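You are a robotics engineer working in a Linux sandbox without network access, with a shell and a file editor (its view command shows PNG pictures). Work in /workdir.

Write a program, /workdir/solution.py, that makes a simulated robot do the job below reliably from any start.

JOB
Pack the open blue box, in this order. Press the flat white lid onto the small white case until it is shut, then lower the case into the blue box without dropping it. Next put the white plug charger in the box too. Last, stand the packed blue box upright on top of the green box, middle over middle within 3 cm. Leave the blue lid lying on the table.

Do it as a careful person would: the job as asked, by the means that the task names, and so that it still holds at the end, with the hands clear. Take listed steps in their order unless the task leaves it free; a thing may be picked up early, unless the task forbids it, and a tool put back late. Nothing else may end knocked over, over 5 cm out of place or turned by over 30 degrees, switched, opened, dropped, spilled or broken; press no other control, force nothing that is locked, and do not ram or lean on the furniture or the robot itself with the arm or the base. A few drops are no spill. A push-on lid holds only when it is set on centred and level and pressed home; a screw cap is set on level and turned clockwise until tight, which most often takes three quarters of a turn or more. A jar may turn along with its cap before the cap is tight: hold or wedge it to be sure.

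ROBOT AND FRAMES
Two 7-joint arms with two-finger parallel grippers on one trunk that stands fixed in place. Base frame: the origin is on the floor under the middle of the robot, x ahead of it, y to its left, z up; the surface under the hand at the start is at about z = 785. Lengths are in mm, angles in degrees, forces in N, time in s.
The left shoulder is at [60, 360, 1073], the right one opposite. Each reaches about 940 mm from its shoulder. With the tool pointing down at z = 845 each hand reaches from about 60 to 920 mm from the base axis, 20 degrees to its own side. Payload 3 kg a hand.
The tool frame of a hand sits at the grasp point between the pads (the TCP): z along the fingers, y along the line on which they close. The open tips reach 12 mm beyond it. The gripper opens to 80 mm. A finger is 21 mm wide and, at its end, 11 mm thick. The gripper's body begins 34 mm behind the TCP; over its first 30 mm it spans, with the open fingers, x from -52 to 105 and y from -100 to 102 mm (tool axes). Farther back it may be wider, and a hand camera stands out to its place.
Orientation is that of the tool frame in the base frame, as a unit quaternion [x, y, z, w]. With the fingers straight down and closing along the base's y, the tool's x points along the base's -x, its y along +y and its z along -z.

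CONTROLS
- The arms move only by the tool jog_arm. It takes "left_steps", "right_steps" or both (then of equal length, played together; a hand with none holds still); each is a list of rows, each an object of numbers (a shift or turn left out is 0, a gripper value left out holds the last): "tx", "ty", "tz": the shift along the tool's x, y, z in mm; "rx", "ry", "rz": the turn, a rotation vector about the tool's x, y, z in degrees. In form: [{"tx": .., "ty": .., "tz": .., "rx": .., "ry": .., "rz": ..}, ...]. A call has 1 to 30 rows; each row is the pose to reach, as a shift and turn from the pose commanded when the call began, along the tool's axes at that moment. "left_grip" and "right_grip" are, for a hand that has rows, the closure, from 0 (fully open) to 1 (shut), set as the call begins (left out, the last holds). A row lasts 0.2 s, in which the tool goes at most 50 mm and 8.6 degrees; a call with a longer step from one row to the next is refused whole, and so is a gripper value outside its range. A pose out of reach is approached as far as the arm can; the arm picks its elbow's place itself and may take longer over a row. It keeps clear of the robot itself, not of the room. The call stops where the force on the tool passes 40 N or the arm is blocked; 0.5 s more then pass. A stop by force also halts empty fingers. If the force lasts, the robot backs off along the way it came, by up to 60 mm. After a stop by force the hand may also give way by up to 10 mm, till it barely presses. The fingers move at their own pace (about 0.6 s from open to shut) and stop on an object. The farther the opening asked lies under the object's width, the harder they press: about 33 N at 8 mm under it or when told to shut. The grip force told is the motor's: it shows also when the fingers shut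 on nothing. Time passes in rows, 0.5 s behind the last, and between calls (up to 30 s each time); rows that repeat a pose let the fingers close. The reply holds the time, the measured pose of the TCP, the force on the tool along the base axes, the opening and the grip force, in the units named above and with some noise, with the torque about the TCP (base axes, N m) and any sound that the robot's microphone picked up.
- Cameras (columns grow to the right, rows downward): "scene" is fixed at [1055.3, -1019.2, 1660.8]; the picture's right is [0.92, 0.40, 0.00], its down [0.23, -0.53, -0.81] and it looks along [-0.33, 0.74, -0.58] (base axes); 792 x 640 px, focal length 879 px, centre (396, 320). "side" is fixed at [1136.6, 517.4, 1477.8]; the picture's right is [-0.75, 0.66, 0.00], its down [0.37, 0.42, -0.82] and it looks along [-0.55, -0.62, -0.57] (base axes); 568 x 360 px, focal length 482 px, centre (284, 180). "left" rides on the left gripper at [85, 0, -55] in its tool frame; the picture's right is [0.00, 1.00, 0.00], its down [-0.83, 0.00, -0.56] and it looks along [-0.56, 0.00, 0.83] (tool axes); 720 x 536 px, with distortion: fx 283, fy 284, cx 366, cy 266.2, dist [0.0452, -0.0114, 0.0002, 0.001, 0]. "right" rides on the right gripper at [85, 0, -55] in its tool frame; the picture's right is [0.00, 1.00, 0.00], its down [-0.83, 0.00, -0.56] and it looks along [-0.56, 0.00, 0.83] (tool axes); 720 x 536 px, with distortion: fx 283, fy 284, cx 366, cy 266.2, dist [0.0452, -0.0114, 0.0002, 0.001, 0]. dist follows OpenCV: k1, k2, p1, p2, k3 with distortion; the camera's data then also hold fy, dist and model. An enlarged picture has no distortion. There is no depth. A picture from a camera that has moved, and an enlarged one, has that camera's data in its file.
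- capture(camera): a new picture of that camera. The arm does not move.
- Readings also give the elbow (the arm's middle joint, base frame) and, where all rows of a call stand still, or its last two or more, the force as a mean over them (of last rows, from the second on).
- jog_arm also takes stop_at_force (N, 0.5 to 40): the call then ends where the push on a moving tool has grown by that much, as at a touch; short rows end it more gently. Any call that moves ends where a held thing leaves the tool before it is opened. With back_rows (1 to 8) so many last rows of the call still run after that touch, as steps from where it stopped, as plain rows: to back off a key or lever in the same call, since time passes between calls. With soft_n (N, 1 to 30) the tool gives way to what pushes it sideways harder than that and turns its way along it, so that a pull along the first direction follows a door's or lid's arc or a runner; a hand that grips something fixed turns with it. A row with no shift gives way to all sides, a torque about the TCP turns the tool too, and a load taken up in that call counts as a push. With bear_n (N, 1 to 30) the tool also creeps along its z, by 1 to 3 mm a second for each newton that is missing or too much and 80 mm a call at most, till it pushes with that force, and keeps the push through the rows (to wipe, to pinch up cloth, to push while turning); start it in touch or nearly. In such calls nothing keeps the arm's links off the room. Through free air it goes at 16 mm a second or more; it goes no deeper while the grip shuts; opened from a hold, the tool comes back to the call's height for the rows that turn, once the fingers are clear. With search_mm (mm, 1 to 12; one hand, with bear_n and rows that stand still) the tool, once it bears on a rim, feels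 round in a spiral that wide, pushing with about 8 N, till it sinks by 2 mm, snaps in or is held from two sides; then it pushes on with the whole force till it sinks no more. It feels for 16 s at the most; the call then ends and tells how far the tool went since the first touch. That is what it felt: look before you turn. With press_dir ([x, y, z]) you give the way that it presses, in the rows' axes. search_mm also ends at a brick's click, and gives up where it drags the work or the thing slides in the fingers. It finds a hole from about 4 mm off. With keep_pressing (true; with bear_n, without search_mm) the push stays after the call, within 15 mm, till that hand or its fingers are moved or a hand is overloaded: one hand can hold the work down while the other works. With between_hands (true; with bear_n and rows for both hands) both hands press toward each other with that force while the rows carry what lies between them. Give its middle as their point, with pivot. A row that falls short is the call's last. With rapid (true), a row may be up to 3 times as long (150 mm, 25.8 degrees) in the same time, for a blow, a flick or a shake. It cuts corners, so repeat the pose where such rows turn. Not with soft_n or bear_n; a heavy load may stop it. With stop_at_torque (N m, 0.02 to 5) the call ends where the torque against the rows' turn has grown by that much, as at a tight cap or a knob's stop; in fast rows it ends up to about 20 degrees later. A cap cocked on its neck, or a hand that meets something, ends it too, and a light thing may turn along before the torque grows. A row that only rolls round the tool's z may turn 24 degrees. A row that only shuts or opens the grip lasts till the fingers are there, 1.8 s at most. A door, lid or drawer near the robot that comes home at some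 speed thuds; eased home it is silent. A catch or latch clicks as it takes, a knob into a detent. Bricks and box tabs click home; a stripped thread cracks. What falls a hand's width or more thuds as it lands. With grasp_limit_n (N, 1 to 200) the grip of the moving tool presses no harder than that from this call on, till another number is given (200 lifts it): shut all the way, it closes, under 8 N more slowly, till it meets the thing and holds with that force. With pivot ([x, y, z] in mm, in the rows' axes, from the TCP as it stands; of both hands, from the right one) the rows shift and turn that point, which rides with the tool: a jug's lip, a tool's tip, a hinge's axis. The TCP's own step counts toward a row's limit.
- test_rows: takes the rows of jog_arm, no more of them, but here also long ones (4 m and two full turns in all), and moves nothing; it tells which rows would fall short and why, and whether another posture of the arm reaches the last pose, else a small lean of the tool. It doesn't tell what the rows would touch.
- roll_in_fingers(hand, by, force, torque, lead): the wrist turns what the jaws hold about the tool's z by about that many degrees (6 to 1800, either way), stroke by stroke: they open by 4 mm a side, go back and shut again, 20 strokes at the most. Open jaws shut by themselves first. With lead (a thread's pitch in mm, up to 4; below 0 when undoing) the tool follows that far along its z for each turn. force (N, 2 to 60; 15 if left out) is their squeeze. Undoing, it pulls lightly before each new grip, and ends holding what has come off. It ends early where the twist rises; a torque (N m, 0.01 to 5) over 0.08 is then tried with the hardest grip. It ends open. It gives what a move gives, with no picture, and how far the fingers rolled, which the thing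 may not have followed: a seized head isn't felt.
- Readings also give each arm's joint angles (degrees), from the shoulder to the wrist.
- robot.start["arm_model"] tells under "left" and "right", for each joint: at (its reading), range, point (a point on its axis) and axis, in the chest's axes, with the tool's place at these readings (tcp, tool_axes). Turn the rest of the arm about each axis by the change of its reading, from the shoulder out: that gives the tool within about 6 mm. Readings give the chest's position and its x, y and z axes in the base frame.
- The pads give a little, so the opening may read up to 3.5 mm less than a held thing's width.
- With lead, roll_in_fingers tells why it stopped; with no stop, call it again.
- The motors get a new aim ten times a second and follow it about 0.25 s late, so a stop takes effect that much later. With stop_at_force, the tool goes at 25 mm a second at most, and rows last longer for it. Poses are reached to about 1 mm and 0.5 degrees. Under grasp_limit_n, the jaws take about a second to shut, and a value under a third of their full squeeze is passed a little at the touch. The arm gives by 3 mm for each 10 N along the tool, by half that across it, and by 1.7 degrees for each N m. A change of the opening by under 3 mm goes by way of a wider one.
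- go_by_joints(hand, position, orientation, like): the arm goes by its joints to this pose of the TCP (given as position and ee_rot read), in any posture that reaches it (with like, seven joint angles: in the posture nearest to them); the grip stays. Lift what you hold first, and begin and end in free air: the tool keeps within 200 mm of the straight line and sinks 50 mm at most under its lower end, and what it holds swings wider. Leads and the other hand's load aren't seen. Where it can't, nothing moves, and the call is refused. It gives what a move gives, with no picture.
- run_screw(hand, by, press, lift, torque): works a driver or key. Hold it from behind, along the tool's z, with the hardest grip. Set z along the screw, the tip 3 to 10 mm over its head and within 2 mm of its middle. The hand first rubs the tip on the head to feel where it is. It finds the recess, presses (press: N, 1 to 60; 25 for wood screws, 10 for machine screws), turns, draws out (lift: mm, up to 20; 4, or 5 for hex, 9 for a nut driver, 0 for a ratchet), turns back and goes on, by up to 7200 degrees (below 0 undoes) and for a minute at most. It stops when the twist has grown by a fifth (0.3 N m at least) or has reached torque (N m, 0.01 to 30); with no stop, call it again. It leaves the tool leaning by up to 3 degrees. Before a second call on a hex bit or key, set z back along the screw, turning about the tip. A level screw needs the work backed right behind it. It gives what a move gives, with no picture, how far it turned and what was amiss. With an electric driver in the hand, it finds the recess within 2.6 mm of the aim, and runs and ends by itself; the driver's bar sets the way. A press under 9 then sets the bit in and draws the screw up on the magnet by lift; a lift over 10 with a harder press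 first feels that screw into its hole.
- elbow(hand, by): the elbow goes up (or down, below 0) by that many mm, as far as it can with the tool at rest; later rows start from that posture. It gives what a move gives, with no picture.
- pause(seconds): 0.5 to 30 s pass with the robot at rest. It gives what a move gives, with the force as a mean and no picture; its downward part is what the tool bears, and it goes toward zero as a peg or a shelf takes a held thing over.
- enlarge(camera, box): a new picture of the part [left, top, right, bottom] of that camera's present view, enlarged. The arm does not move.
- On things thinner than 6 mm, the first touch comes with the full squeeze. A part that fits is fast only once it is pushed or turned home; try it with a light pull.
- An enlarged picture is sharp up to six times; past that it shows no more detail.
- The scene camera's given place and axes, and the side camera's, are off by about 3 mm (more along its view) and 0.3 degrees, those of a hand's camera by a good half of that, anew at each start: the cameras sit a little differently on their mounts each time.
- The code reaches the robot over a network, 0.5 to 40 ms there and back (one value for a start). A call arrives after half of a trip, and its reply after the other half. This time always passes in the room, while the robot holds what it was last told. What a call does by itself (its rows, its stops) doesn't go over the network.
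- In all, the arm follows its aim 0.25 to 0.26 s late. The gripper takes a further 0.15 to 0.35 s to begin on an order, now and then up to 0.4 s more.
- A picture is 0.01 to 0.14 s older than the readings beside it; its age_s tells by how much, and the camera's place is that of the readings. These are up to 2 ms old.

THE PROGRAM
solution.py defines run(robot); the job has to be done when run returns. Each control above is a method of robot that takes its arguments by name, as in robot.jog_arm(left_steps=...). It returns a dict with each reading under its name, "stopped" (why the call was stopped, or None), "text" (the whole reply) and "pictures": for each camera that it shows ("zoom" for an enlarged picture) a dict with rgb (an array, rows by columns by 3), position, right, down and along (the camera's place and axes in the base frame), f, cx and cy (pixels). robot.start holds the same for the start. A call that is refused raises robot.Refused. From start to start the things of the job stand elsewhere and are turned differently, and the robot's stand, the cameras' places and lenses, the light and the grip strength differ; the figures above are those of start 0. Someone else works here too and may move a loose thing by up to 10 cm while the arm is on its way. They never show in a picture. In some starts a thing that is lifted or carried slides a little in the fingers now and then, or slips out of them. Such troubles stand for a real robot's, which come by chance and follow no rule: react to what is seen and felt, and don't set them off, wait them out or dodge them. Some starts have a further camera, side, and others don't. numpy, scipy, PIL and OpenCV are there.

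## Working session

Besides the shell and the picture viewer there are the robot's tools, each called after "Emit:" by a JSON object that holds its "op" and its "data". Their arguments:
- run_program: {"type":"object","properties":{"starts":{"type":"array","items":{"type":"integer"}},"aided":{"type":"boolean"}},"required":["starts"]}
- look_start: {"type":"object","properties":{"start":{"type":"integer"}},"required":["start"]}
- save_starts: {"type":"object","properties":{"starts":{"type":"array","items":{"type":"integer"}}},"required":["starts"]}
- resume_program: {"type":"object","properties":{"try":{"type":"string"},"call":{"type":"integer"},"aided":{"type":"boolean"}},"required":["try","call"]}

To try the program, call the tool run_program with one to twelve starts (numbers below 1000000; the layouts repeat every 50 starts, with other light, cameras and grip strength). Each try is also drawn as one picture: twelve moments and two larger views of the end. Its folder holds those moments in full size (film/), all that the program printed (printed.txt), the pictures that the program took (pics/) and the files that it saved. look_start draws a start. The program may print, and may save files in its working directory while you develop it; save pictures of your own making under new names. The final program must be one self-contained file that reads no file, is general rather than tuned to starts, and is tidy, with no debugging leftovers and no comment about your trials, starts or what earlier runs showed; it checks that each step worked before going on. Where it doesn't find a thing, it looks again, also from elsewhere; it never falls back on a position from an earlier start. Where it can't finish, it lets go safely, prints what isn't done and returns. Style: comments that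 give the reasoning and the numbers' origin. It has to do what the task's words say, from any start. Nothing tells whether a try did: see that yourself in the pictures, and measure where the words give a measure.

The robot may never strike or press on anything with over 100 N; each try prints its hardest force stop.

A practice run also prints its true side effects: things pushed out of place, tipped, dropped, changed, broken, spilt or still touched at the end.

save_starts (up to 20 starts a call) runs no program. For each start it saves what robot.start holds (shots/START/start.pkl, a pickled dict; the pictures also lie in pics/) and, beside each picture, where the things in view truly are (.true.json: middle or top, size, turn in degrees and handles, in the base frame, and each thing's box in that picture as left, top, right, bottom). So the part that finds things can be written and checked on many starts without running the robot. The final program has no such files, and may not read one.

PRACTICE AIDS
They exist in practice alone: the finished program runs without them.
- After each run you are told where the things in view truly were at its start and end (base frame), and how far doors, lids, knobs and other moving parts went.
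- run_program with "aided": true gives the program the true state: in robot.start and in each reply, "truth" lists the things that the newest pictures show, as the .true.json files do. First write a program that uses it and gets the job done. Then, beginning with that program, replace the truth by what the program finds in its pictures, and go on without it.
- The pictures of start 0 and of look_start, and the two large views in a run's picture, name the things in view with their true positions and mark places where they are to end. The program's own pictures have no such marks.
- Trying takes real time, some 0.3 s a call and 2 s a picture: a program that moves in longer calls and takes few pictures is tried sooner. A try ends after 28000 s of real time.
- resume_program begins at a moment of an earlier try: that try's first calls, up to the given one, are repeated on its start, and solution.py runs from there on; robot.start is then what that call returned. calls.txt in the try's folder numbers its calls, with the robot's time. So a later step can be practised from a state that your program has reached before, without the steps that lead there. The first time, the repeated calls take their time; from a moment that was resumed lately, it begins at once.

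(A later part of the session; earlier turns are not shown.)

Emit:
{"op": "run_program", "data": {"starts": [31003,710,90212,4415,52016,867,13124,250026,6678,70734,9986,400039]}}

```text
start 31003: the program ran to its end; ended at 343 s after 158 calls; force stops 0; side effects: none; picture: runs/036_start31003/film.png
truly, at the start (base frame, mm): small case middle [824.0, 215.0, 820.0], turned -16.0 degrees; box middle [889.0, -290.0, 833.0], turned 8.0 degrees; plug charger middle [766.0, 73.0, 797.0], turned -82.0 degrees; box middle [586.0, 131.0, 824.0], turned -75.0 degrees
truly, at the end (base frame, mm): small case middle [598.0, 100.0, 903.0], turned -75.0 degrees; box middle [588.0, 133.0, 912.0], turned 14.0 degrees; plug charger middle [580.0, 162.0, 880.0], turned -75.0 degrees; box middle [586.0, 131.0, 824.0], turned -75.0 degrees; box lid middle [370.0, -442.0, 798.0], turned 90.0 degrees; curled paper middle [630.0, -489.0, 803.0]
truly, parts that move: stop button slides from 0 (shut) to 6 (open) mm: 0 at the start, 0 to 0 on the way, 0 at the end; right table drawer slides from 0 (shut) to 340 (open) mm: 0 at the start, 0 to 0 on the way, 0 at the end
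Setback: the charger is not where it was
Done.

start 710: the program ran to its end; ended at 154 s after 98 calls; force stops 0; side effects: none; picture: runs/036_start710/film.png
truly, at the start (base frame, mm): small case middle [630.0, 253.0, 820.0], turned -101.0 degrees; box middle [800.0, -295.0, 833.0], turned 76.0 degrees; plug charger middle [690.0, 114.0, 797.0], turned 177.0 degrees; box middle [392.0, -10.0, 824.0], turned 147.0 degrees; stop button middle [794.0, 358.0, 884.0], slid to 0.0 (shut 0.0, open 6.0); curled paper middle [580.0, -489.0, 803.0]; small case lid middle [820.0, 153.0, 790.0], turned 90.0 degrees; stop button box middle [827.0, 373.0, 827.0], turned 24.0 degrees; box lid middle [320.0, -397.0, 798.0], turned 90.0 degrees
truly, at the end (base frame, mm): small case middle [413.0, 23.0, 903.0], turned -122.0 degrees; box middle [392.0, -7.0, 912.0], turned 148.0 degrees; plug charger middle [377.0, -31.0, 880.0], turned -122.0 degrees; box middle [392.0, -10.0, 824.0], turned 147.0 degrees; box lid middle [320.0, -397.0, 798.0], turned 90.0 degrees; curled paper middle [580.0, -489.0, 803.0]; turntable switch middle [546.0, -765.0, 835.0], turned to -9.0 degrees (shut -9.0, open 9.0)
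truly, parts that move: stop button slides from 0 (shut) to 6 (open) mm: 0 at the start, 0 to 0 on the way, 0 at the end; right table drawer slides from 0 (shut) to 340 (open) mm: 0 at the start, 0 to 0 on the way, 0 at the end; middle table drawer slides from 0 (shut) to 340 (open) mm: 0 at the start, 0 to 0 on the way, 0 at the end; turntable switch turns from -9 (shut) to 9 (open) degrees: -9 at the start, -9 to -9 on the way, -9 at the end
Done.

start 90212: the program ran to its end; ended at 151 s after 95 calls; force stops 0; side effects: none; picture: runs/036_start90212/film.png
truly, at the start (base frame, mm): small case middle [686.0, 67.0, 820.0], turned -106.0 degrees; box middle [754.0, -216.0, 833.0], turned -81.0 degrees; plug charger middle [738.0, -72.0, 797.0], turned 171.0 degrees; box middle [481.0, -61.0, 824.0], turned -14.0 degrees; stop button middle [794.0, 408.0, 884.0], slid to 0.0 (shut 0.0, open 6.0); curled paper middle [580.0, -439.0, 803.0]
truly, at the end (base frame, mm): small case middle [516.0, -71.0, 903.0], turned 168.0 degrees; box middle [481.0, -65.0, 912.0], turned -103.0 degrees; plug charger middle [452.0, -58.0, 880.0], turned 167.0 degrees; box middle [481.0, -61.0, 824.0], turned -14.0 degrees; box lid middle [320.0, -378.0, 798.0], turned 90.0 degrees; curled paper middle [580.0, -439.0, 803.0]; turntable switch middle [545.0, -715.0, 835.0], turned to -9.0 degrees (shut -9.0, open 9.0); turntable platter middle [410.0, -780.0, 837.0], turned to -0.0 degrees (shut 0.0, open 360.0); scan turntable middle [435.0, -780.0, 809.0], turned 90.0 degrees
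truly, parts that move: stop button slides from 0 (shut) to 6 (open) mm: 0 at the start, 0 to 0 on the way, 0 at the end; turntable switch turns from -9 (shut) to 9 (open) degrees: -9 at the start, -9 to -9 on the way, -9 at the end; turntable platter turns from 0 (shut) to 360 (open) degrees: -0 at the start, -0 to -0 on the way, -0 at the end; right table drawer slides from 0 (shut) to 340 (open) mm: 0 at the start, 0 to 0 on the way, 0 at the end; middle table drawer slides from 0 (shut) to 340 (open) mm: 0 at the start, 0 to 0 on the way, 0 at the end
Done.

start 4415: the program ran to its end; ended at 178 s after 109 calls; force stops 0; side effects: none; picture: runs/036_start4415/film.png
truly, at the start (base frame, mm): small case middle [818.0, -71.0, 820.0], turned 22.0 degrees; box middle [593.0, -245.0, 833.0], turned -116.0 degrees; plug charger middle [841.0, -314.0, 797.0], turned -6.0 degrees; box middle [315.0, -162.0, 824.0], turned 29.0 degrees; box lid middle [320.0, -516.0, 798.0], turned 90.0 degrees; curled paper middle [580.0, -489.0, 803.0]
truly, at the end (base frame, mm): small case middle [348.0, -145.0, 903.0], turned 28.0 degrees; box middle [316.0, -163.0, 912.0], turned -62.0 degrees; plug charger middle [290.0, -176.0, 880.0], turned 28.0 degrees; box middle [315.0, -162.0, 824.0], turned 29.0 degrees; box lid middle [320.0, -516.0, 798.0], turned 90.0 degrees; curled paper middle [580.0, -489.0, 803.0]; small case lid middle [348.0, -145.0, 938.0], turned 28.0 degrees; turntable switch middle [546.0, -765.0, 835.0], turned to -9.0 degrees (shut -9.0, open 9.0)
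truly, parts that move: turntable switch turns from -9 (shut) to 9 (open) degrees: -9 at the start, -9 to -9 on the way, -9 at the end; right table drawer slides from 0 (shut) to 340 (open) mm: 0 at the start, 0 to 0 on the way, 0 at the end; stop button slides from 0 (shut) to 6 (open) mm: 0 at the start, 0 to 0 on the way, 0 at the end; middle table drawer slides from 0 (shut) to 340 (open) mm: 0 at the start, 0 to 0 on the way, 0 at the end
Done.

start 52016: the program ran to its end; ended at 194 s after 113 calls; force stops 0; side effects: none; picture: runs/036_start52016/film.png
truly, at the start (base frame, mm): small case middle [772.0, -134.0, 820.0], turned -26.0 degrees; box middle [561.0, -330.0, 833.0], turned -138.0 degrees; plug charger middle [848.0, -64.0, 797.0], turned -177.0 degrees; box middle [278.0, 113.0, 824.0], turned -174.0 degrees; curled paper middle [580.0, -539.0, 803.0]; box lid middle [320.0, -363.0, 798.0], turned 90.0 degrees
truly, at the end (base frame, mm): small case middle [314.0, 119.0, 903.0], turned 5.0 degrees; box middle [279.0, 113.0, 912.0], turned -85.0 degrees; plug charger middle [250.0, 111.0, 880.0], turned -175.0 degrees; box middle [278.0, 113.0, 824.0], turned -174.0 degrees; box lid middle [320.0, -363.0, 798.0], turned 90.0 degrees; curled paper middle [580.0, -539.0, 803.0]; small case lid middle [314.0, 119.0, 938.0], turned 5.0 degrees
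truly, parts that move: right table drawer slides from 0 (shut) to 340 (open) mm: 0 at the start, 0 to 0 on the way, 0 at the end; stop button slides from 0 (shut) to 6 (open) mm: 0 at the start, 0 to 0 on the way, 0 at the end; middle table drawer slides from 0 (shut) to 340 (open) mm: 0 at the start, 0 to 0 on the way, 0 at the end; turntable switch turns from -9 (shut) to 9 (open) degrees: -9 at the start, -9 to -9 on the way, -9 at the end
Done.

start 867: the program ran to its end; ended at 168 s after 96 calls; force stops 0; side effects: none; picture: runs/036_start867/film.png
truly, at the start (base frame, mm): small case middle [592.0, 17.0, 820.0], turned 69.0 degrees; box middle [650.0, -307.0, 833.0], turned -132.0 degrees; plug charger middle [877.0, -228.0, 797.0], turned -130.0 degrees; box middle [388.0, 119.0, 824.0], turned 131.0 degrees; stop button middle [794.0, 358.0, 884.0], slid to 0.0 (shut 0.0, open 6.0); curled paper middle [580.0, -489.0, 803.0]; small case lid middle [820.0, 31.0, 790.0], turned 90.0 degrees; stop button box middle [827.0, 373.0, 827.0], turned 24.0 degrees
truly, at the end (base frame, mm): small case middle [359.0, 97.0, 903.0], turned 41.0 degrees; box middle [386.0, 120.0, 912.0], turned -49.0 degrees; plug charger middle [410.0, 140.0, 880.0], turned -139.0 degrees; box middle [388.0, 119.0, 824.0], turned 131.0 degrees; box lid middle [320.0, -519.0, 798.0], turned 90.0 degrees; curled paper middle [580.0, -489.0, 803.0]; small case lid middle [359.0, 97.0, 938.0], turned 41.0 degrees; turntable switch middle [546.0, -765.0, 835.0], turned to -9.0 degrees (shut -9.0, open 9.0)
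truly, parts that move: stop button slides from 0 (shut) to 6 (open) mm: 0 at the start, 0 to 0 on the way, 0 at the end; turntable switch turns from -9 (shut) to 9 (open) degrees: -9 at the start, -9 to -9 on the way, -9 at the end; right table drawer slides from 0 (shut) to 340 (open) mm: 0 at the start, 0 to 0 on the way, 0 at the end; middle table drawer slides from 0 (shut) to 340 (open) mm: 0 at the start, 0 to 0 on the way, 0 at the end
Done.

start 13124: the program ran to its end; ended at 148 s after 84 calls; force stops 0; side effects: none; picture: runs/036_start13124/film.png
truly, at the start (base frame, mm): small case middle [703.0, 104.0, 820.0], turned -1.0 degrees; box middle [793.0, -333.0, 833.0], turned 31.0 degrees; plug charger middle [764.0, -77.0, 797.0], turned -164.0 degrees; box middle [581.0, -121.0, 824.0], turned -157.0 degrees; stop button middle [794.0, 408.0, 884.0], slid to 0.0 (shut 0.0, open 6.0); small case lid middle [820.0, 136.0, 790.0], turned 90.0 degrees; stop button box middle [827.0, 422.0, 827.0], turned 24.0 degrees; curled paper middle [580.0, -439.0, 803.0]; box lid middle [320.0, -414.0, 798.0], turned 90.0 degrees; right table drawer middle [724.0, 162.0, 656.0], slid to 0.0 (shut 0.0, open 340.0)
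truly, at the end (base frame, mm): small case middle [569.0, -91.0, 903.0], turned -67.0 degrees; box middle [584.0, -122.0, 912.0], turned 23.0 degrees; plug charger middle [595.0, -148.0, 880.0], turned 114.0 degrees; box middle [581.0, -121.0, 824.0], turned -157.0 degrees; box lid middle [320.0, -414.0, 798.0], turned 90.0 degrees; curled paper middle [580.0, -439.0, 803.0]; turntable switch middle [545.0, -715.0, 835.0], turned to -9.0 degrees (shut -9.0, open 9.0); turntable platter middle [410.0, -780.0, 837.0], turned to -0.0 degrees (shut 0.0, open 360.0); scan turntable middle [435.0, -780.0, 809.0], turned 90.0 degrees
truly, parts that move: stop button slides from 0 (shut) to 6 (open) mm: 0 at the start, 0 to 0 on the way, 0 at the end; right table drawer slides from 0 (shut) to 340 (open) mm: 0 at the start, 0 to 0 on the way, 0 at the end; turntable switch turns from -9 (shut) to 9 (open) degrees: -9 at the start, -9 to -9 on the way, -9 at the end; turntable platter turns from 0 (shut) to 360 (open) degrees: -0 at the start, -0 to -0 on the way, -0 at the end; middle table drawer slides from 0 (shut) to 340 (open) mm: 0 at the start, 0 to 0 on the way, 0 at the end
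Done.

start 250026: the program ran to its end; ended at 139 s after 88 calls; force stops 0; side effects: none; picture: runs/036_start250026/film.png
truly, at the start (base frame, mm): small case middle [666.0, 242.0, 820.0], turned 119.0 degrees; box middle [398.0, -228.0, 833.0], turned 114.0 degrees; plug charger middle [727.0, -136.0, 797.0], turned 65.0 degrees; box middle [296.0, 126.0, 824.0], turned -123.0 degrees; stop button middle [794.0, 408.0, 884.0], slid to 0.0 (shut 0.0, open 6.0); curled paper middle [580.0, -439.0, 803.0]; stop button box middle [827.0, 422.0, 827.0], turned 24.0 degrees
truly, at the end (base frame, mm): small case middle [318.0, 153.0, 903.0], turned 56.0 degrees; box middle [297.0, 123.0, 912.0], turned 146.0 degrees; plug charger middle [283.0, 98.0, 880.0], turned 56.0 degrees; box middle [296.0, 126.0, 824.0], turned -123.0 degrees; box lid middle [320.0, -413.0, 798.0], turned 90.0 degrees; curled paper middle [580.0, -439.0, 803.0]; small case lid middle [318.0, 153.0, 938.0], turned 57.0 degrees; turntable switch middle [545.0, -715.0, 835.0], turned to -9.0 degrees (shut -9.0, open 9.0); turntable platter middle [410.0, -780.0, 837.0], turned to -0.0 degrees (shut 0.0, open 360.0); scan turntable middle [435.0, -780.0, 809.0], turned 90.0 degrees
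truly, parts that move: stop button slides from 0 (shut) to 6 (open) mm: 0 at the start, 0 to 0 on the way, 0 at the end; turntable switch turns from -9 (shut) to 9 (open) degrees: -9 at the start, -9 to -9 on the way, -9 at the end; turntable platter turns from 0 (shut) to 360 (open) degrees: -0 at the start, -0 to -0 on the way, -0 at the end; middle table drawer slides from 0 (shut) to 340 (open) mm: 0 at the start, 0 to 0 on the way, 0 at the end
Done.

start 6678: the program ran to its end; ended at 161 s after 104 calls; force stops 0; side effects: none; picture: runs/036_start6678/film.png
truly, at the start (base frame, mm): small case middle [810.0, -144.0, 820.0], turned 52.0 degrees; box middle [746.0, -320.0, 833.0], turned 166.0 degrees; plug charger middle [739.0, -10.0, 797.0], turned 16.0 degrees; box middle [339.0, -17.0, 824.0], turned -57.0 degrees; stop button middle [794.0, 358.0, 884.0], slid to 0.0 (shut 0.0, open 6.0); small case lid middle [820.0, 157.0, 790.0], turned 90.0 degrees; curled paper middle [580.0, -489.0, 803.0]; stop button box middle [827.0, 372.0, 827.0], turned 24.0 degrees; box lid middle [320.0, -393.0, 798.0], turned 90.0 degrees
truly, at the end (base frame, mm): small case middle [318.0, 9.0, 903.0], turned 123.0 degrees; box middle [337.0, -21.0, 912.0], turned -147.0 degrees; plug charger middle [353.0, -47.0, 880.0], turned 123.0 degrees; box middle [339.0, -17.0, 824.0], turned -57.0 degrees; box lid middle [320.0, -393.0, 798.0], turned 90.0 degrees; curled paper middle [580.0, -489.0, 803.0]; turntable switch middle [545.0, -765.0, 835.0], turned to -9.0 degrees (shut -9.0, open 9.0)
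truly, parts that move: stop button slides from 0 (shut) to 6 (open) mm: 0 at the start, 0 to 0 on the way, 0 at the end; right table drawer slides from 0 (shut) to 340 (open) mm: 0 at the start, 0 to 0 on the way, 0 at the end; middle table drawer slides from 0 (shut) to 340 (open) mm: 0 at the start, 0 to 0 on the way, 0 at the end; turntable switch turns from -9 (shut) to 9 (open) degrees: -9 at the start, -9 to -9 on the way, -9 at the end; turntable platter turns from 0 (shut) to 360 (open) degrees: -0 at the start, -0 to -0 on the way, -0 at the end
Done.

start 70734: the program ran to its end; ended at 167 s after 101 calls; force stops 0; side effects: none; picture: runs/036_start70734/film.png
truly, at the start (base frame, mm): small case middle [867.0, 105.0, 820.0], turned -26.0 degrees; box middle [659.0, -202.0, 833.0], turned -84.0 degrees; plug charger middle [796.0, 17.0, 797.0], turned 56.0 degrees; box middle [525.0, 231.0, 824.0], turned 73.0 degrees; curled paper middle [630.0, -439.0, 803.0]; stop button middle [844.0, 408.0, 884.0], slid to 0.0 (shut 0.0, open 6.0); box lid middle [370.0, -352.0, 798.0], turned 90.0 degrees; stop button box middle [877.0, 423.0, 827.0], turned 24.0 degrees
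truly, at the end (base frame, mm): small case middle [560.0, 222.0, 903.0], turned 164.0 degrees; box middle [526.0, 232.0, 912.0], turned -106.0 degrees; plug charger middle [499.0, 240.0, 880.0], turned -16.0 degrees; box middle [525.0, 231.0, 824.0], turned 73.0 degrees; box lid middle [370.0, -352.0, 798.0], turned 90.0 degrees; small case lid middle [560.0, 222.0, 938.0], turned -16.0 degrees; curled paper middle [630.0, -439.0, 803.0]; turntable platter middle [460.0, -780.0, 837.0], turned to -0.0 degrees (shut 0.0, open 360.0); turntable switch middle [596.0, -715.0, 835.0], turned to -9.0 degrees (shut -9.0, open 9.0); scan turntable middle [485.0, -780.0, 809.0], turned 90.0 degrees
truly, parts that move: stop button slides from 0 (shut) to 6 (open) mm: 0 at the start, 0 to 0 on the way, 0 at the end; turntable platter turns from 0 (shut) to 360 (open) degrees: -0 at the start, -0 to -0 on the way, -0 at the end; turntable switch turns from -9 (shut) to 9 (open) degrees: -9 at the start, -9 to -9 on the way, -9 at the end; right table drawer slides from 0 (shut) to 340 (open) mm: 0 at the start, 0 to 0 on the way, 0 at the end; middle table drawer slides from 0 (shut) to 340 (open) mm: 0 at the start, 0 to 0 on the way, 0 at the end
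Done.

start 9986: the program ran to its end; ended at 191 s after 112 calls; force stops 0; side effects: none; picture: runs/036_start9986/film.png
truly, at the start (base frame, mm): small case middle [854.0, -150.0, 820.0], turned 121.0 degrees; box middle [570.0, -151.0, 833.0], turned -84.0 degrees; plug charger middle [876.0, -233.0, 797.0], turned -171.0 degrees; box middle [334.0, 27.0, 824.0], turned -46.0 degrees; curled paper middle [580.0, -539.0, 803.0]; stop button middle [794.0, 308.0, 884.0], slid to 0.0 (shut 0.0, open 6.0); box lid middle [320.0, -441.0, 798.0], turned 90.0 degrees; small case lid middle [820.0, 109.0, 790.0], turned 90.0 degrees
truly, at the end (base frame, mm): small case middle [360.0, 51.0, 903.0], turned -138.0 degrees; box middle [334.0, 26.0, 912.0], turned -48.0 degrees; plug charger middle [313.0, 8.0, 880.0], turned -138.0 degrees; box middle [334.0, 27.0, 824.0], turned -46.0 degrees; box lid middle [320.0, -441.0, 798.0], turned 90.0 degrees; curled paper middle [580.0, -539.0, 803.0]
truly, parts that move: stop button slides from 0 (shut) to 6 (open) mm: 0 at the start, 0 to 0 on the way, 0 at the end; right table drawer slides from 0 (shut) to 340 (open) mm: 0 at the start, 0 to 0 on the way, 0 at the end; middle table drawer slides from 0 (shut) to 340 (open) mm: 0 at the start, 0 to 0 on the way, 0 at the end
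Done.

start 400039: the program ran to its end; ended at 153 s after 94 calls; force stops 0; side effects: none; picture: runs/036_start400039/film.png
truly, at the start (base frame, mm): small case middle [827.0, 91.0, 820.0], turned -39.0 degrees; box middle [743.0, -172.0, 833.0], turned 34.0 degrees; plug charger middle [745.0, -21.0, 797.0], turned -42.0 degrees; box middle [422.0, 78.0, 824.0], turned -141.0 degrees; stop button middle [794.0, 358.0, 884.0], slid to 0.0 (shut 0.0, open 6.0); box lid middle [359.0, -350.0, 798.0], turned 90.0 degrees
truly, at the end (base frame, mm): small case middle [403.0, 103.0, 903.0], turned -51.0 degrees; box middle [425.0, 76.0, 912.0], turned 39.0 degrees; plug charger middle [445.0, 53.0, 880.0], turned -51.0 degrees; box middle [422.0, 78.0, 824.0], turned -141.0 degrees; box lid middle [359.0, -350.0, 798.0], turned 90.0 degrees; curled paper middle [580.0, -489.0, 803.0]; small case lid middle [403.0, 103.0, 938.0], turned 129.0 degrees; turntable switch middle [546.0, -765.0, 835.0], turned to -9.0 degrees (shut -9.0, open 9.0)
truly, parts that move: stop button slides from 0 (shut) to 6 (open) mm: 0 at the start, 0 to 0 on the way, 0 at the end; right table drawer slides from 0 (shut) to 340 (open) mm: 0 at the start, 0 to 0 on the way, 0 at the end; middle table drawer slides from 0 (shut) to 340 (open) mm: 0 at the start, 0 to 0 on the way, 0 at the end; turntable switch turns from -9 (shut) to 9 (open) degrees: -9 at the start, -9 to -9 on the way, -9 at the end
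Done.
```

```bash
cd /workdir && wc -l solution.py && cat src/[a-y]_*.py | cmp - solution.py && echo same && python -c "import ast;ast.parse(open('solution.py').read())" && ls runs | tail -5
```

```text
1557 solution.py
same
036_start70734
036_start710
036_start867
036_start90212
036_start9986
```

```bash
cd /workdir && sed -n 1,420p solution.py
```

```text
"""Pack the blue box: shut the case, put it and the charger in, stand the box on the green one.

Things are found by fitting their known shapes to the colours in the pictures: roughly from all
cameras, then exactly from the hand that is about to work on them.  Every move is chosen from a
list of grasps and set-down poses that is checked for reach and for room round the hand.  Each
step is checked by sight, touch or sound; after a setback the job looks again and goes on.

Lengths are in mm, angles in degrees, forces in N.  A pose is a 4 x 4 matrix in the base frame.
"""
import copy
import functools
import itertools
from collections import namedtuple

import cv2
import numpy as np
from scipy.ndimage import gaussian_filter1d, map_coordinates
from scipy.spatial.transform import Rotation

TABLE = 785.0                                  # height of the table top (task sheet)


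class Setback(Exception):
    """A step did not work out.  The job then looks again and goes on from what it sees."""


# ---------------------------------------------------------------------------- poses

def frame(position=(0, 0, 0), yaw=0.0, pitch=0.0, roll=0.0):
    """The pose at a position, turned about z, then about the new y, then about the new x."""
    (ca, cb, cc), (sa, sb, sc) = (f(np.radians([yaw, pitch, roll])) for f in (np.cos, np.sin))
    return np.array([[ca * cb, ca * sb * sc - sa * cc, ca * sb * cc + sa * sc, position[0]],
                     [sa * cb, sa * sb * sc + ca * cc, sa * sb * cc - ca * sc, position[1]],
                     [-sb, cb * sc, cb * cc, position[2]],
                     [0, 0, 0, 1.0]])


DOWN = np.diag([-1.0, 1.0, -1.0, 1.0])         # fingers down, closing along y; its own inverse
inv = np.linalg.inv


def apply(pose, points):
    return np.asarray(points, float) @ pose[:3, :3].T + pose[:3, 3]


def moved(pose, x=0.0, y=0.0, z=0.0, yaw=0.0):
    """The pose shifted along the base axes and turned about the upright through its origin."""
    new = frame(yaw=yaw) @ pose
    new[:3, 3] = pose[:3, 3] + (x, y, z)
    return new


def nudged(pose, change):
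    """The pose shifted by the first three numbers and turned by the rotation vector after them."""
    new = moved(pose, *change[:3])
    new[:3, :3] = Rotation.from_rotvec(change[3:], degrees=True).as_matrix() @ pose[:3, :3]
    return new


def turn_between(a, b):
    """The rotation vector, in base axes, that turns pose a into pose b."""
    return Rotation.from_matrix(b[:3, :3] @ a[:3, :3].T).as_rotvec(degrees=True)


def angle(a, b):
    return np.linalg.norm(turn_between(a, b))


def apart(a, b):
    """Level distance between two poses."""
    return np.linalg.norm(a[:2, 3] - b[:2, 3])


def wrap(degrees, period=360.0):
    return (degrees + period / 2) % period - period / 2


def heading(vector):
    return np.degrees(np.arctan2(vector[1], vector[0]))


# ---------------------------------------------------------------------------- the things

def ring(length, width, radius, z):
    """The corners of a level rounded rectangle, in order."""
    arc = np.linspace(0, np.pi / 2, 5 if radius else 1)
    return np.array([(sx * (length / 2 - radius) + radius * np.cos(a + k * np.pi / 2),
                      sy * (width / 2 - radius) + radius * np.sin(a + k * np.pi / 2), z)
                     for k, (sx, sy) in enumerate(((1, 1), (-1, 1), (-1, -1), (1, -1)))
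                     for a in arc])


def stack(*rings):
    return np.vstack([ring(*r) for r in rings])


def grid(*axes):
    return np.array(list(itertools.product(*axes)), float)


# The things' measured shapes: origin in the middle of the foot, x along the length.
LID = stack((54.2, 37.9, 10, 0), (55.8, 39.5, 10.7, 1),
            (55.8, 39.5, 10.7, 8.3), (53, 36.7, 9.3, 9.7))
CASE = stack((47.5, 33.3, 9.3, 0), (47, 32.8, 9.1, 3), (48.3, 34, 9.4, 71.2))
LID_SEAT, LID_HOME = 66.5, 65.0                # the lid's foot over the case's: set on, and shut
CHARGER = stack((36.9, 30.1, 3, 0.1), (40.9, 34.1, 5, 1.4), (42.8, 36, 6, 4),
                (42.8, 36, 6, 20), (40.9, 34.1, 5, 22.6), (36.9, 30.1, 3, 23.9))
PINS = grid((30, 40), (-11, 11), (10, 14))     # the outer half of the charger's two pins
BOX_FOOT, BOX_SHOULDER = ring(152, 122, 0, 0), ring(152, 122, 0, 87)     # the blue outside
BOX_RIM = ring(145, 115, 0, 97)                # the brown liner stands out above it
BOX_FLOOR, BOX_WALL = 4.0, 6.0

# colour and outline (a convex hull): how it looks.  size: the room it takes, as the fingers
# feel it, about a middle that lies `ahead` along x.
Kind = namedtuple("Kind", "colour outline size ahead", defaults=[0.0])
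KINDS = {
    "lid": Kind("white", LID, (58, 41, 9.5)),
    "case": Kind("white", CASE, (48, 34, 71)),
    "shut case": Kind("white", np.vstack([CASE, LID + (0, 0, LID_HOME)]), (58, 41, 75)),
    "charger": Kind("white", CHARGER, (62, 36, 24), 9.0),
    "box": Kind("blue", np.vstack([BOX_FOOT, BOX_SHOULDER, BOX_RIM]), (152, 122, 97)),
    "green box": Kind("green", stack((163, 163, 0, 0), (163, 163, 0, 79)), (165, 165, 79)),
    "box lid": Kind("blue", stack((152, 122, 0, 0), (152, 122, 0, 26)), (152, 122, 26)),
    "button": Kind("red", stack((36, 36, 18, 92), (36, 36, 18, 99), (20, 20, 10, 105)),
                   (44, 44, 105)),
    "button box": Kind("white", stack((110, 84, 5, 0), (110, 84, 5, 70)), (116, 90, 84)),
}
# Should the shut case fall over, it lies with x from its foot to its lid.  The lid is wider than
# the case, and props that end up by 3 or 4 degrees.
FALLS = {"case on its edge": frame((-37, 0, 24), pitch=86),
         "case on its back": frame((-37, 0, 17), pitch=87) @ frame(yaw=90)}
FORMS = ("shut case", *FALLS)
KINDS.update({name: Kind("white", apply(fall, KINDS["shut case"].outline), size)
              for (name, fall), size in zip(FALLS.items(), ((75, 41, 58), (75, 58, 41)))})


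# ---------------------------------------------------------------------------- an arm

STRETCH = 716.0            # shoulder to wrist: 719 mm at full stretch by the arm model
POSTURE = [-2, -41, -16, 147, -11, 73, -45]    # the joints of either arm at rest, with the elbow up


@functools.cache
def hand_points(opening):
    """Points on those faces of a hand that may meet something, in the tool frame.

    The spans are the task sheet's.  The hand's belly is curved: it measures 23.3 mm from the TCP
    in its middle, and the sheet's 34 at its two ends.
    """
    belly = grid(np.linspace(-31, 31, 7), np.linspace(-102, 102, 27), [0])
    belly[:, 2] = -np.interp(np.abs(belly[:, 1]), (60, 70, 85, 95), (23.3, 25, 32, 34))
    flanks = grid((-33, 33), np.linspace(-102, 102, 21), (-50, -75, -100))
    camera = grid(np.linspace(58, 106, 6), (-22, -11, 0, 11, 22), (-45, -70))
    block = grid((-52, -42), (-25, -12, 0, 12, 25), (-42, -70))           # opposite the camera
    return np.vstack([belly, *finger_points(opening), flanks, camera, block])


def finger_points(opening):
    """Each finger: 21 mm wide, 11 thick at its tip and 24 where it meets the hand."""
    one = np.vstack([grid((-10.5, 0, 10.5), opening / 2 + np.array([0, 0.5, 1]) * thick, [z])
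                     for z, thick in ((12, 11), (0, 13), (-12, 18), (-23, 24))])
    return one, one * (1, -1, 1)


class Arm:
    """Moves one arm through poses of the base frame, and keeps its newest readings."""

    def __init__(self, robot, hand):
        self.robot, self.hand = robot, hand
        self.side = 1 if hand == "left" else -1
        self.shoulder = np.array([60, 360 * self.side, 1073.0])               # task sheet
        self.note(robot.start)
        self.aim = self.pose                   # rows count from the pose commanded, not reached
        self.load, self.grasp = None, None     # the name of what it holds, and how
        self.failed = []                       # poses that it could not get down to
        # At rest the hand is high and out to its side, its camera turned to the table's middle.
        self.rest = frame((380, 480 * self.side, 1120), -35 * self.side) @ DOWN

    def note(self, reply):
        self.pose = frame(reply[self.hand + "_position"])
        self.pose[:3, :3] = Rotation.from_quat(reply[self.hand + "_ee_rot"]).as_matrix()
        self.opening = reply[self.hand + "_opening"]
        self.elbow = np.array(reply[self.hand + "_elbow"])
        self.joints = np.array(reply[self.hand + "_joint angles"])
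        self.heard = str(reply.get("heard", ""))

    def wrist(self, tool):
        """The wrist's centre, and the last joint's turn off its middle, for one or many tool poses.

        By the arm model the wrist lies 207 mm behind the TCP and 88 mm to the shoulder's side of
        the tool's axis, and the last joint has its middle 45 degrees round from the arm's plane.
        """
        x, y, z, tcp = np.moveaxis(tool[..., :3, :], -1, 0)
        flange = tcp - 207 * z
        a, b = (((self.shoulder - flange) * axis).sum(axis=-1, keepdims=True) for axis in (x, y))
        return (flange + 88 * (a * x + b * y) / np.hypot(a, b),
                wrap(heading((a, b))[..., 0] + 45 * self.side))

    def slack(self, tool):
        """What is left of the arm's reach, in mm or degrees, whichever is less.

        By the arm model the folded arm brings the wrist to about 200 mm from the shoulder, the
        last joint turns 164 degrees either way, and the wrist bends back by 33.  Some of each is
        kept back.  The arm's halves are 327 and 393 mm long; the forearm's axis is 12 degrees off.
        """
        centre, twist = self.wrist(tool)
        x, y, z = np.moveaxis(centre - self.shoulder, -1, 0)
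        level, stretch = np.hypot(x, y), np.sqrt(x * x + y * y + z * z)
        cosine = (stretch ** 2 + 393 ** 2 - 327 ** 2) / (2 * 393 * stretch)
        fold = np.degrees(np.arccos(np.minimum(cosine, 1)))
        hand = heading(((tool[..., 0, 2] * x + tool[..., 1, 2] * y) / level, -tool[..., 2, 2]))
        bend = hand - (heading((level, -z)) + fold + 12)      # both counted down from the level
        return np.min([STRETCH - stretch, stretch - 220, 155 - abs(twist), bend + 12], axis=0)

    def forearm(self, tool):
        """Points under the wrist and the end of the forearm, which come low when the hand leans.

        They form a drum of 55 mm radius that stands out 130 mm toward the robot's middle and 85
        away from it.  The elbow's swing may tip its long end down by 1 in 6 more.
        """
        centre = self.wrist(tool)[0]
        ahead = (centre - self.shoulder) / np.linalg.norm(centre - self.shoulder)
        inward = self.side * np.cross(ahead, tool[:3, 2])
        points = grid(np.linspace(-110, 40, 6), np.linspace(-85, 130, 8), [-55])
        points[:, 2] -= np.maximum(points[:, 1], 0) / 6
        return centre + points @ np.array([ahead, -inward / np.linalg.norm(inward), (0, 0, 1)])

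    def drawn_in(self, tool):
        """The pose itself if it is in reach, else one that is so much nearer to the shoulder."""
        out = self.wrist(tool)[0] - self.shoulder
        return moved(tool, *(-out[:2] / np.hypot(*out[:2]) * max(np.linalg.norm(out) - STRETCH, 0)))

    def held(self):
        """The pose of the load."""
        return self.pose @ inv(self.grasp.tool)

    def path(self, start, end, step):
        """Poses on the line from start to end, turning the way that the last joint allows."""
        yaw = sum(sign * (heading(pose[:3, 3] - self.shoulder) + self.wrist(pose)[1])
                  for sign, pose in ((1, end), (-1, start)))
        lean, shift = turn_between(start, moved(end, yaw=-yaw)), end[:3, 3] - start[:3, 3]
        count = int(max(np.linalg.norm(shift) / step, (abs(yaw) + np.linalg.norm(lean)) / 8)) + 1
        return [self.drawn_in(moved(nudged(start, np.append(shift, lean) * part), yaw=yaw * part))
                for part in np.arange(1, count + 1) / count]

    def rows(self, poses):
        steps = [inv(self.aim) @ pose for pose in poses]
        values = [np.append(step[:3, 3], turn_between(np.eye(4), step)).tolist() for step in steps]
        return [dict(zip(("tx", "ty", "tz", "rx", "ry", "rz"), row)) for row in values]

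    def follow(self, poses, **options):
        """One call of jog_arm through these poses; returns its reply."""
        reply = self.robot.jog_arm(**{self.hand + "_steps": self.rows(poses)}, **options)
        self.note(reply)
        miss = np.append(self.pose[:3, 3] - poses[-1][:3, 3], turn_between(poses[-1], self.pose))
        if reply["stopped"] or np.linalg.norm(miss[:3]) > 6:
            self.aim = self.pose               # the command has then gone back to the hand
        else:       # each pose is missed anew by half a mm: trust the command more than the reading
            self.aim = nudged(poses[-1], 0.3 * np.clip(miss, -2, 2))
        if self.load and self.opening < 0.6:   # even the top of the box's liner reads twice that
            name, self.load = self.load, None
            raise Setback(f"the {name} slipped out of the fingers")
        return reply

    def go(self, tool, step=45):
        """Moves through free air, `step` mm to the row."""
        for _ in range(2):
            poses = self.path(self.aim, tool, step)
            for first in range(0, len(poses), 20):            # 20 rows stay under half a turn
                stopped = self.follow(poses[first:first + 20])["stopped"]
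                if stopped:
                    raise Setback(f"the {self.hand} arm was stopped: {stopped}")
            if np.linalg.norm((self.pose - poses[-1])[:3, 3]) < 4 and angle(self.pose, tool) < 3:
                return
            self.aim = self.pose               # in free air the hand is where it is commanded
        self.failed.append(tool)
        raise Setback(f"the {self.hand} arm fell short")

    def go_to_rest(self):
        """Goes by the joints, which also brings back an elbow that has drifted round.

        The hand may sink by 50 mm on that way, so it first rises 100 above the stacked boxes.
        """
        if np.abs(self.joints - POSTURE).max() < 5:
            return
        rise = max(TABLE + 280 - self.aim[2, 3], 0)
        self.follow(self.path(self.aim, moved(self.aim, z=rise), 45))
        if self.pose[2, 3] < TABLE + 250:
            return self.go(self.rest)
        try:
            reply = self.robot.go_by_joints(
                hand=self.hand, position=self.rest[:3, 3].tolist(), like=POSTURE,
                orientation=Rotation.from_matrix(self.rest[:3, :3]).as_quat().tolist())
        except self.robot.Refused:
            return self.go(self.rest)
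        self.note(reply)
        self.aim = self.pose

    def lower(self, tool, beyond=0.0, force=3.0):
        """Comes down to a pose, and so far beyond it; ends at a touch, and tells if there was one.

        A stop comes 0.25 s late, so the rows are short where the touch is expected.
        """
        poses = self.path(self.aim, moved(tool, z=7 if beyond else 0), 15)
        if beyond:
            poses += [moved(tool, z=z) for z in np.linspace(6, -beyond, 12)]
        stopped = self.follow(poses, stop_at_force=force)["stopped"]
        if "blocked" in stopped if stopped else self.pose[2, 3] > poses[-1][2, 3] + 4:
            self.give_up(tool, f"the {self.hand} arm was held up on its way down")
        return bool(stopped)

    def give_up(self, tool, why):
        """Backs away upward, and notes the pose so that the next plan prefers another."""
        self.failed.append(tool)
        self.go(moved(self.pose, z=30), 15)
        raise Setback(why)

    def open_to(self, width):
        """Sets the fingers; they take up to 1.4 s to begin and get there (task sheet)."""
        self.follow([self.aim] * 5, **{self.hand + "_grip": float(np.clip(1 - width / 80, 0, 1))})

    def press(self, force):
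        """Pushes straight down till that force; the arm itself gives 3 mm for each 10 N."""
        start = self.aim
        self.follow(self.path(start, moved(start, z=-4 - 0.4 * force), 1.0), stop_at_force=force)
        heard = self.heard
        self.follow([moved(start, z=self.pose[2, 3] - start[2, 3])])          # and eases off
        return heard + self.heard

    def drag(self, shift):
        """Moves sideways while it presses down with 6 N."""
        poses = self.path(self.aim, moved(self.aim, *shift), 5)
        self.follow(poses, bear_n=6, press_dir=(-self.aim[2, :3]).tolist())

    def hiders(self, own_camera):
        """Convex clouds of points that cover this arm in a picture."""
        parts = [*finger_points(self.opening), grid((-52, 25), (-102, 102), (-34, -60))]
        if own_camera:
            return [apply(self.pose, part) for part in parts]
        parts.append(grid((-52, 106), (-102, 102), (-30, -130)))
        flange = apply(self.pose, (0, 0, -150))
        joints = [self.shoulder, self.elbow, self.wrist(self.pose)[0], flange]
        ball = 55 * grid(*[(-1, 1)] * 3)       # the links are about 110 mm thick
        return ([apply(self.pose, part) for part in parts]
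                + [np.vstack([a + ball, b + ball]) for a, b in zip(joints, joints[1:])])


# ---------------------------------------------------------------------------- pictures

def ramp(value, low, high):
    return np.clip((value - low) / (high - low), 0, 1)


def hull(points):
    return points[cv2.convexHull(points.astype(np.float32), returnPoints=False)[:, 0]]


def area(corners):
    return cv2.contourArea(np.float32(corners))


class Camera:
    """Where a picture was taken from, as a pinhole."""

    def __init__(self, picture):
        self.eye = np.asarray(picture["position"], float)
        self.axes = np.array([picture["right"], picture["down"], picture["along"]], float)
        self.f, self.centre = picture["f"], np.array([picture["cx"], picture["cy"]], float)
        self.size = np.array(picture["rgb"].shape[1::-1])

    def carried(self, motion):
        new = copy.copy(self)
        new.eye, new.axes = apply(motion, self.eye), self.axes @ motion[:3, :3].T
        return new

    def depth(self, points):
        return (np.asarray(points, float) - self.eye) @ self.axes[2]

    def project(self, points):
        local = (np.asarray(points, float) - self.eye) @ self.axes.T
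        return self.centre + self.f * local[..., :2] / np.maximum(local[..., 2:], 1.0)

    def on_level(self, pixel, z):
        """Where the ray through a pixel meets the level z; None if it points upward."""
        ray = np.append((np.asarray(pixel) - self.centre) / self.f, 1) @ self.axes
        return self.eye + ray * (z - self.eye[2]) / ray[2] if ray[2] < -0.05 else None

    def box_round(self, points):
        """The part of the picture to enlarge so that these points show, if they are in it."""
        pixels = np.clip(self.project(points), 0, self.size)
        low, high = pixels.min(axis=0), pixels.max(axis=0)
        half = np.clip((high - low) / 2, self.size / 12, self.size // 2)    # sharp up to six times
        middle = np.clip((low + high) / 2, half, self.size - half)
        return [int(v) for v in (*(middle - half), *(middle + half))]


class View(Camera):
    """A picture without distortion, with each pixel's colour told against the table's wood.

    Light and colour cast multiply all colours alike, so they drop out of the ratios to the wood.
    """

    def __init__(self, picture, wood=None, hiders=()):
        super().__init__(picture)
        rgb = np.ascontiguousarray(picture["rgb"])
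        self.open = np.ones(rgb.shape[:2], np.uint8)      # 0 where the robot is in the way
        if picture.get("dist") is not None:
            ideal = np.array([[self.f, 0, self.centre[0]], [0, self.f, self.centre[1]], [0, 0, 1]])
            lens = ideal.copy()
            lens[1, 1] = picture.get("fy", self.f)
            dist = np.asarray(picture["dist"], float)
            rgb, self.open = (cv2.undistort(a, lens, dist, None, ideal) for a in (rgb, self.open))
        for points in hiders:
            self.fill(self.open, points, 0)
        red, green, blue = cv2.split(np.log(cv2.GaussianBlur(np.float32(rgb), (0, 0), 0.7) + 6))
        tones = np.dstack([red - green, blue - (red + green) / 2, green])
        self.wood = self.wood_tone(tones[::3, ::3], wood)
        self.redder, self.bluer, self.lighter = cv2.split(np.float32(tones - self.wood))
        self.maps, self.sums = {}, {}
```

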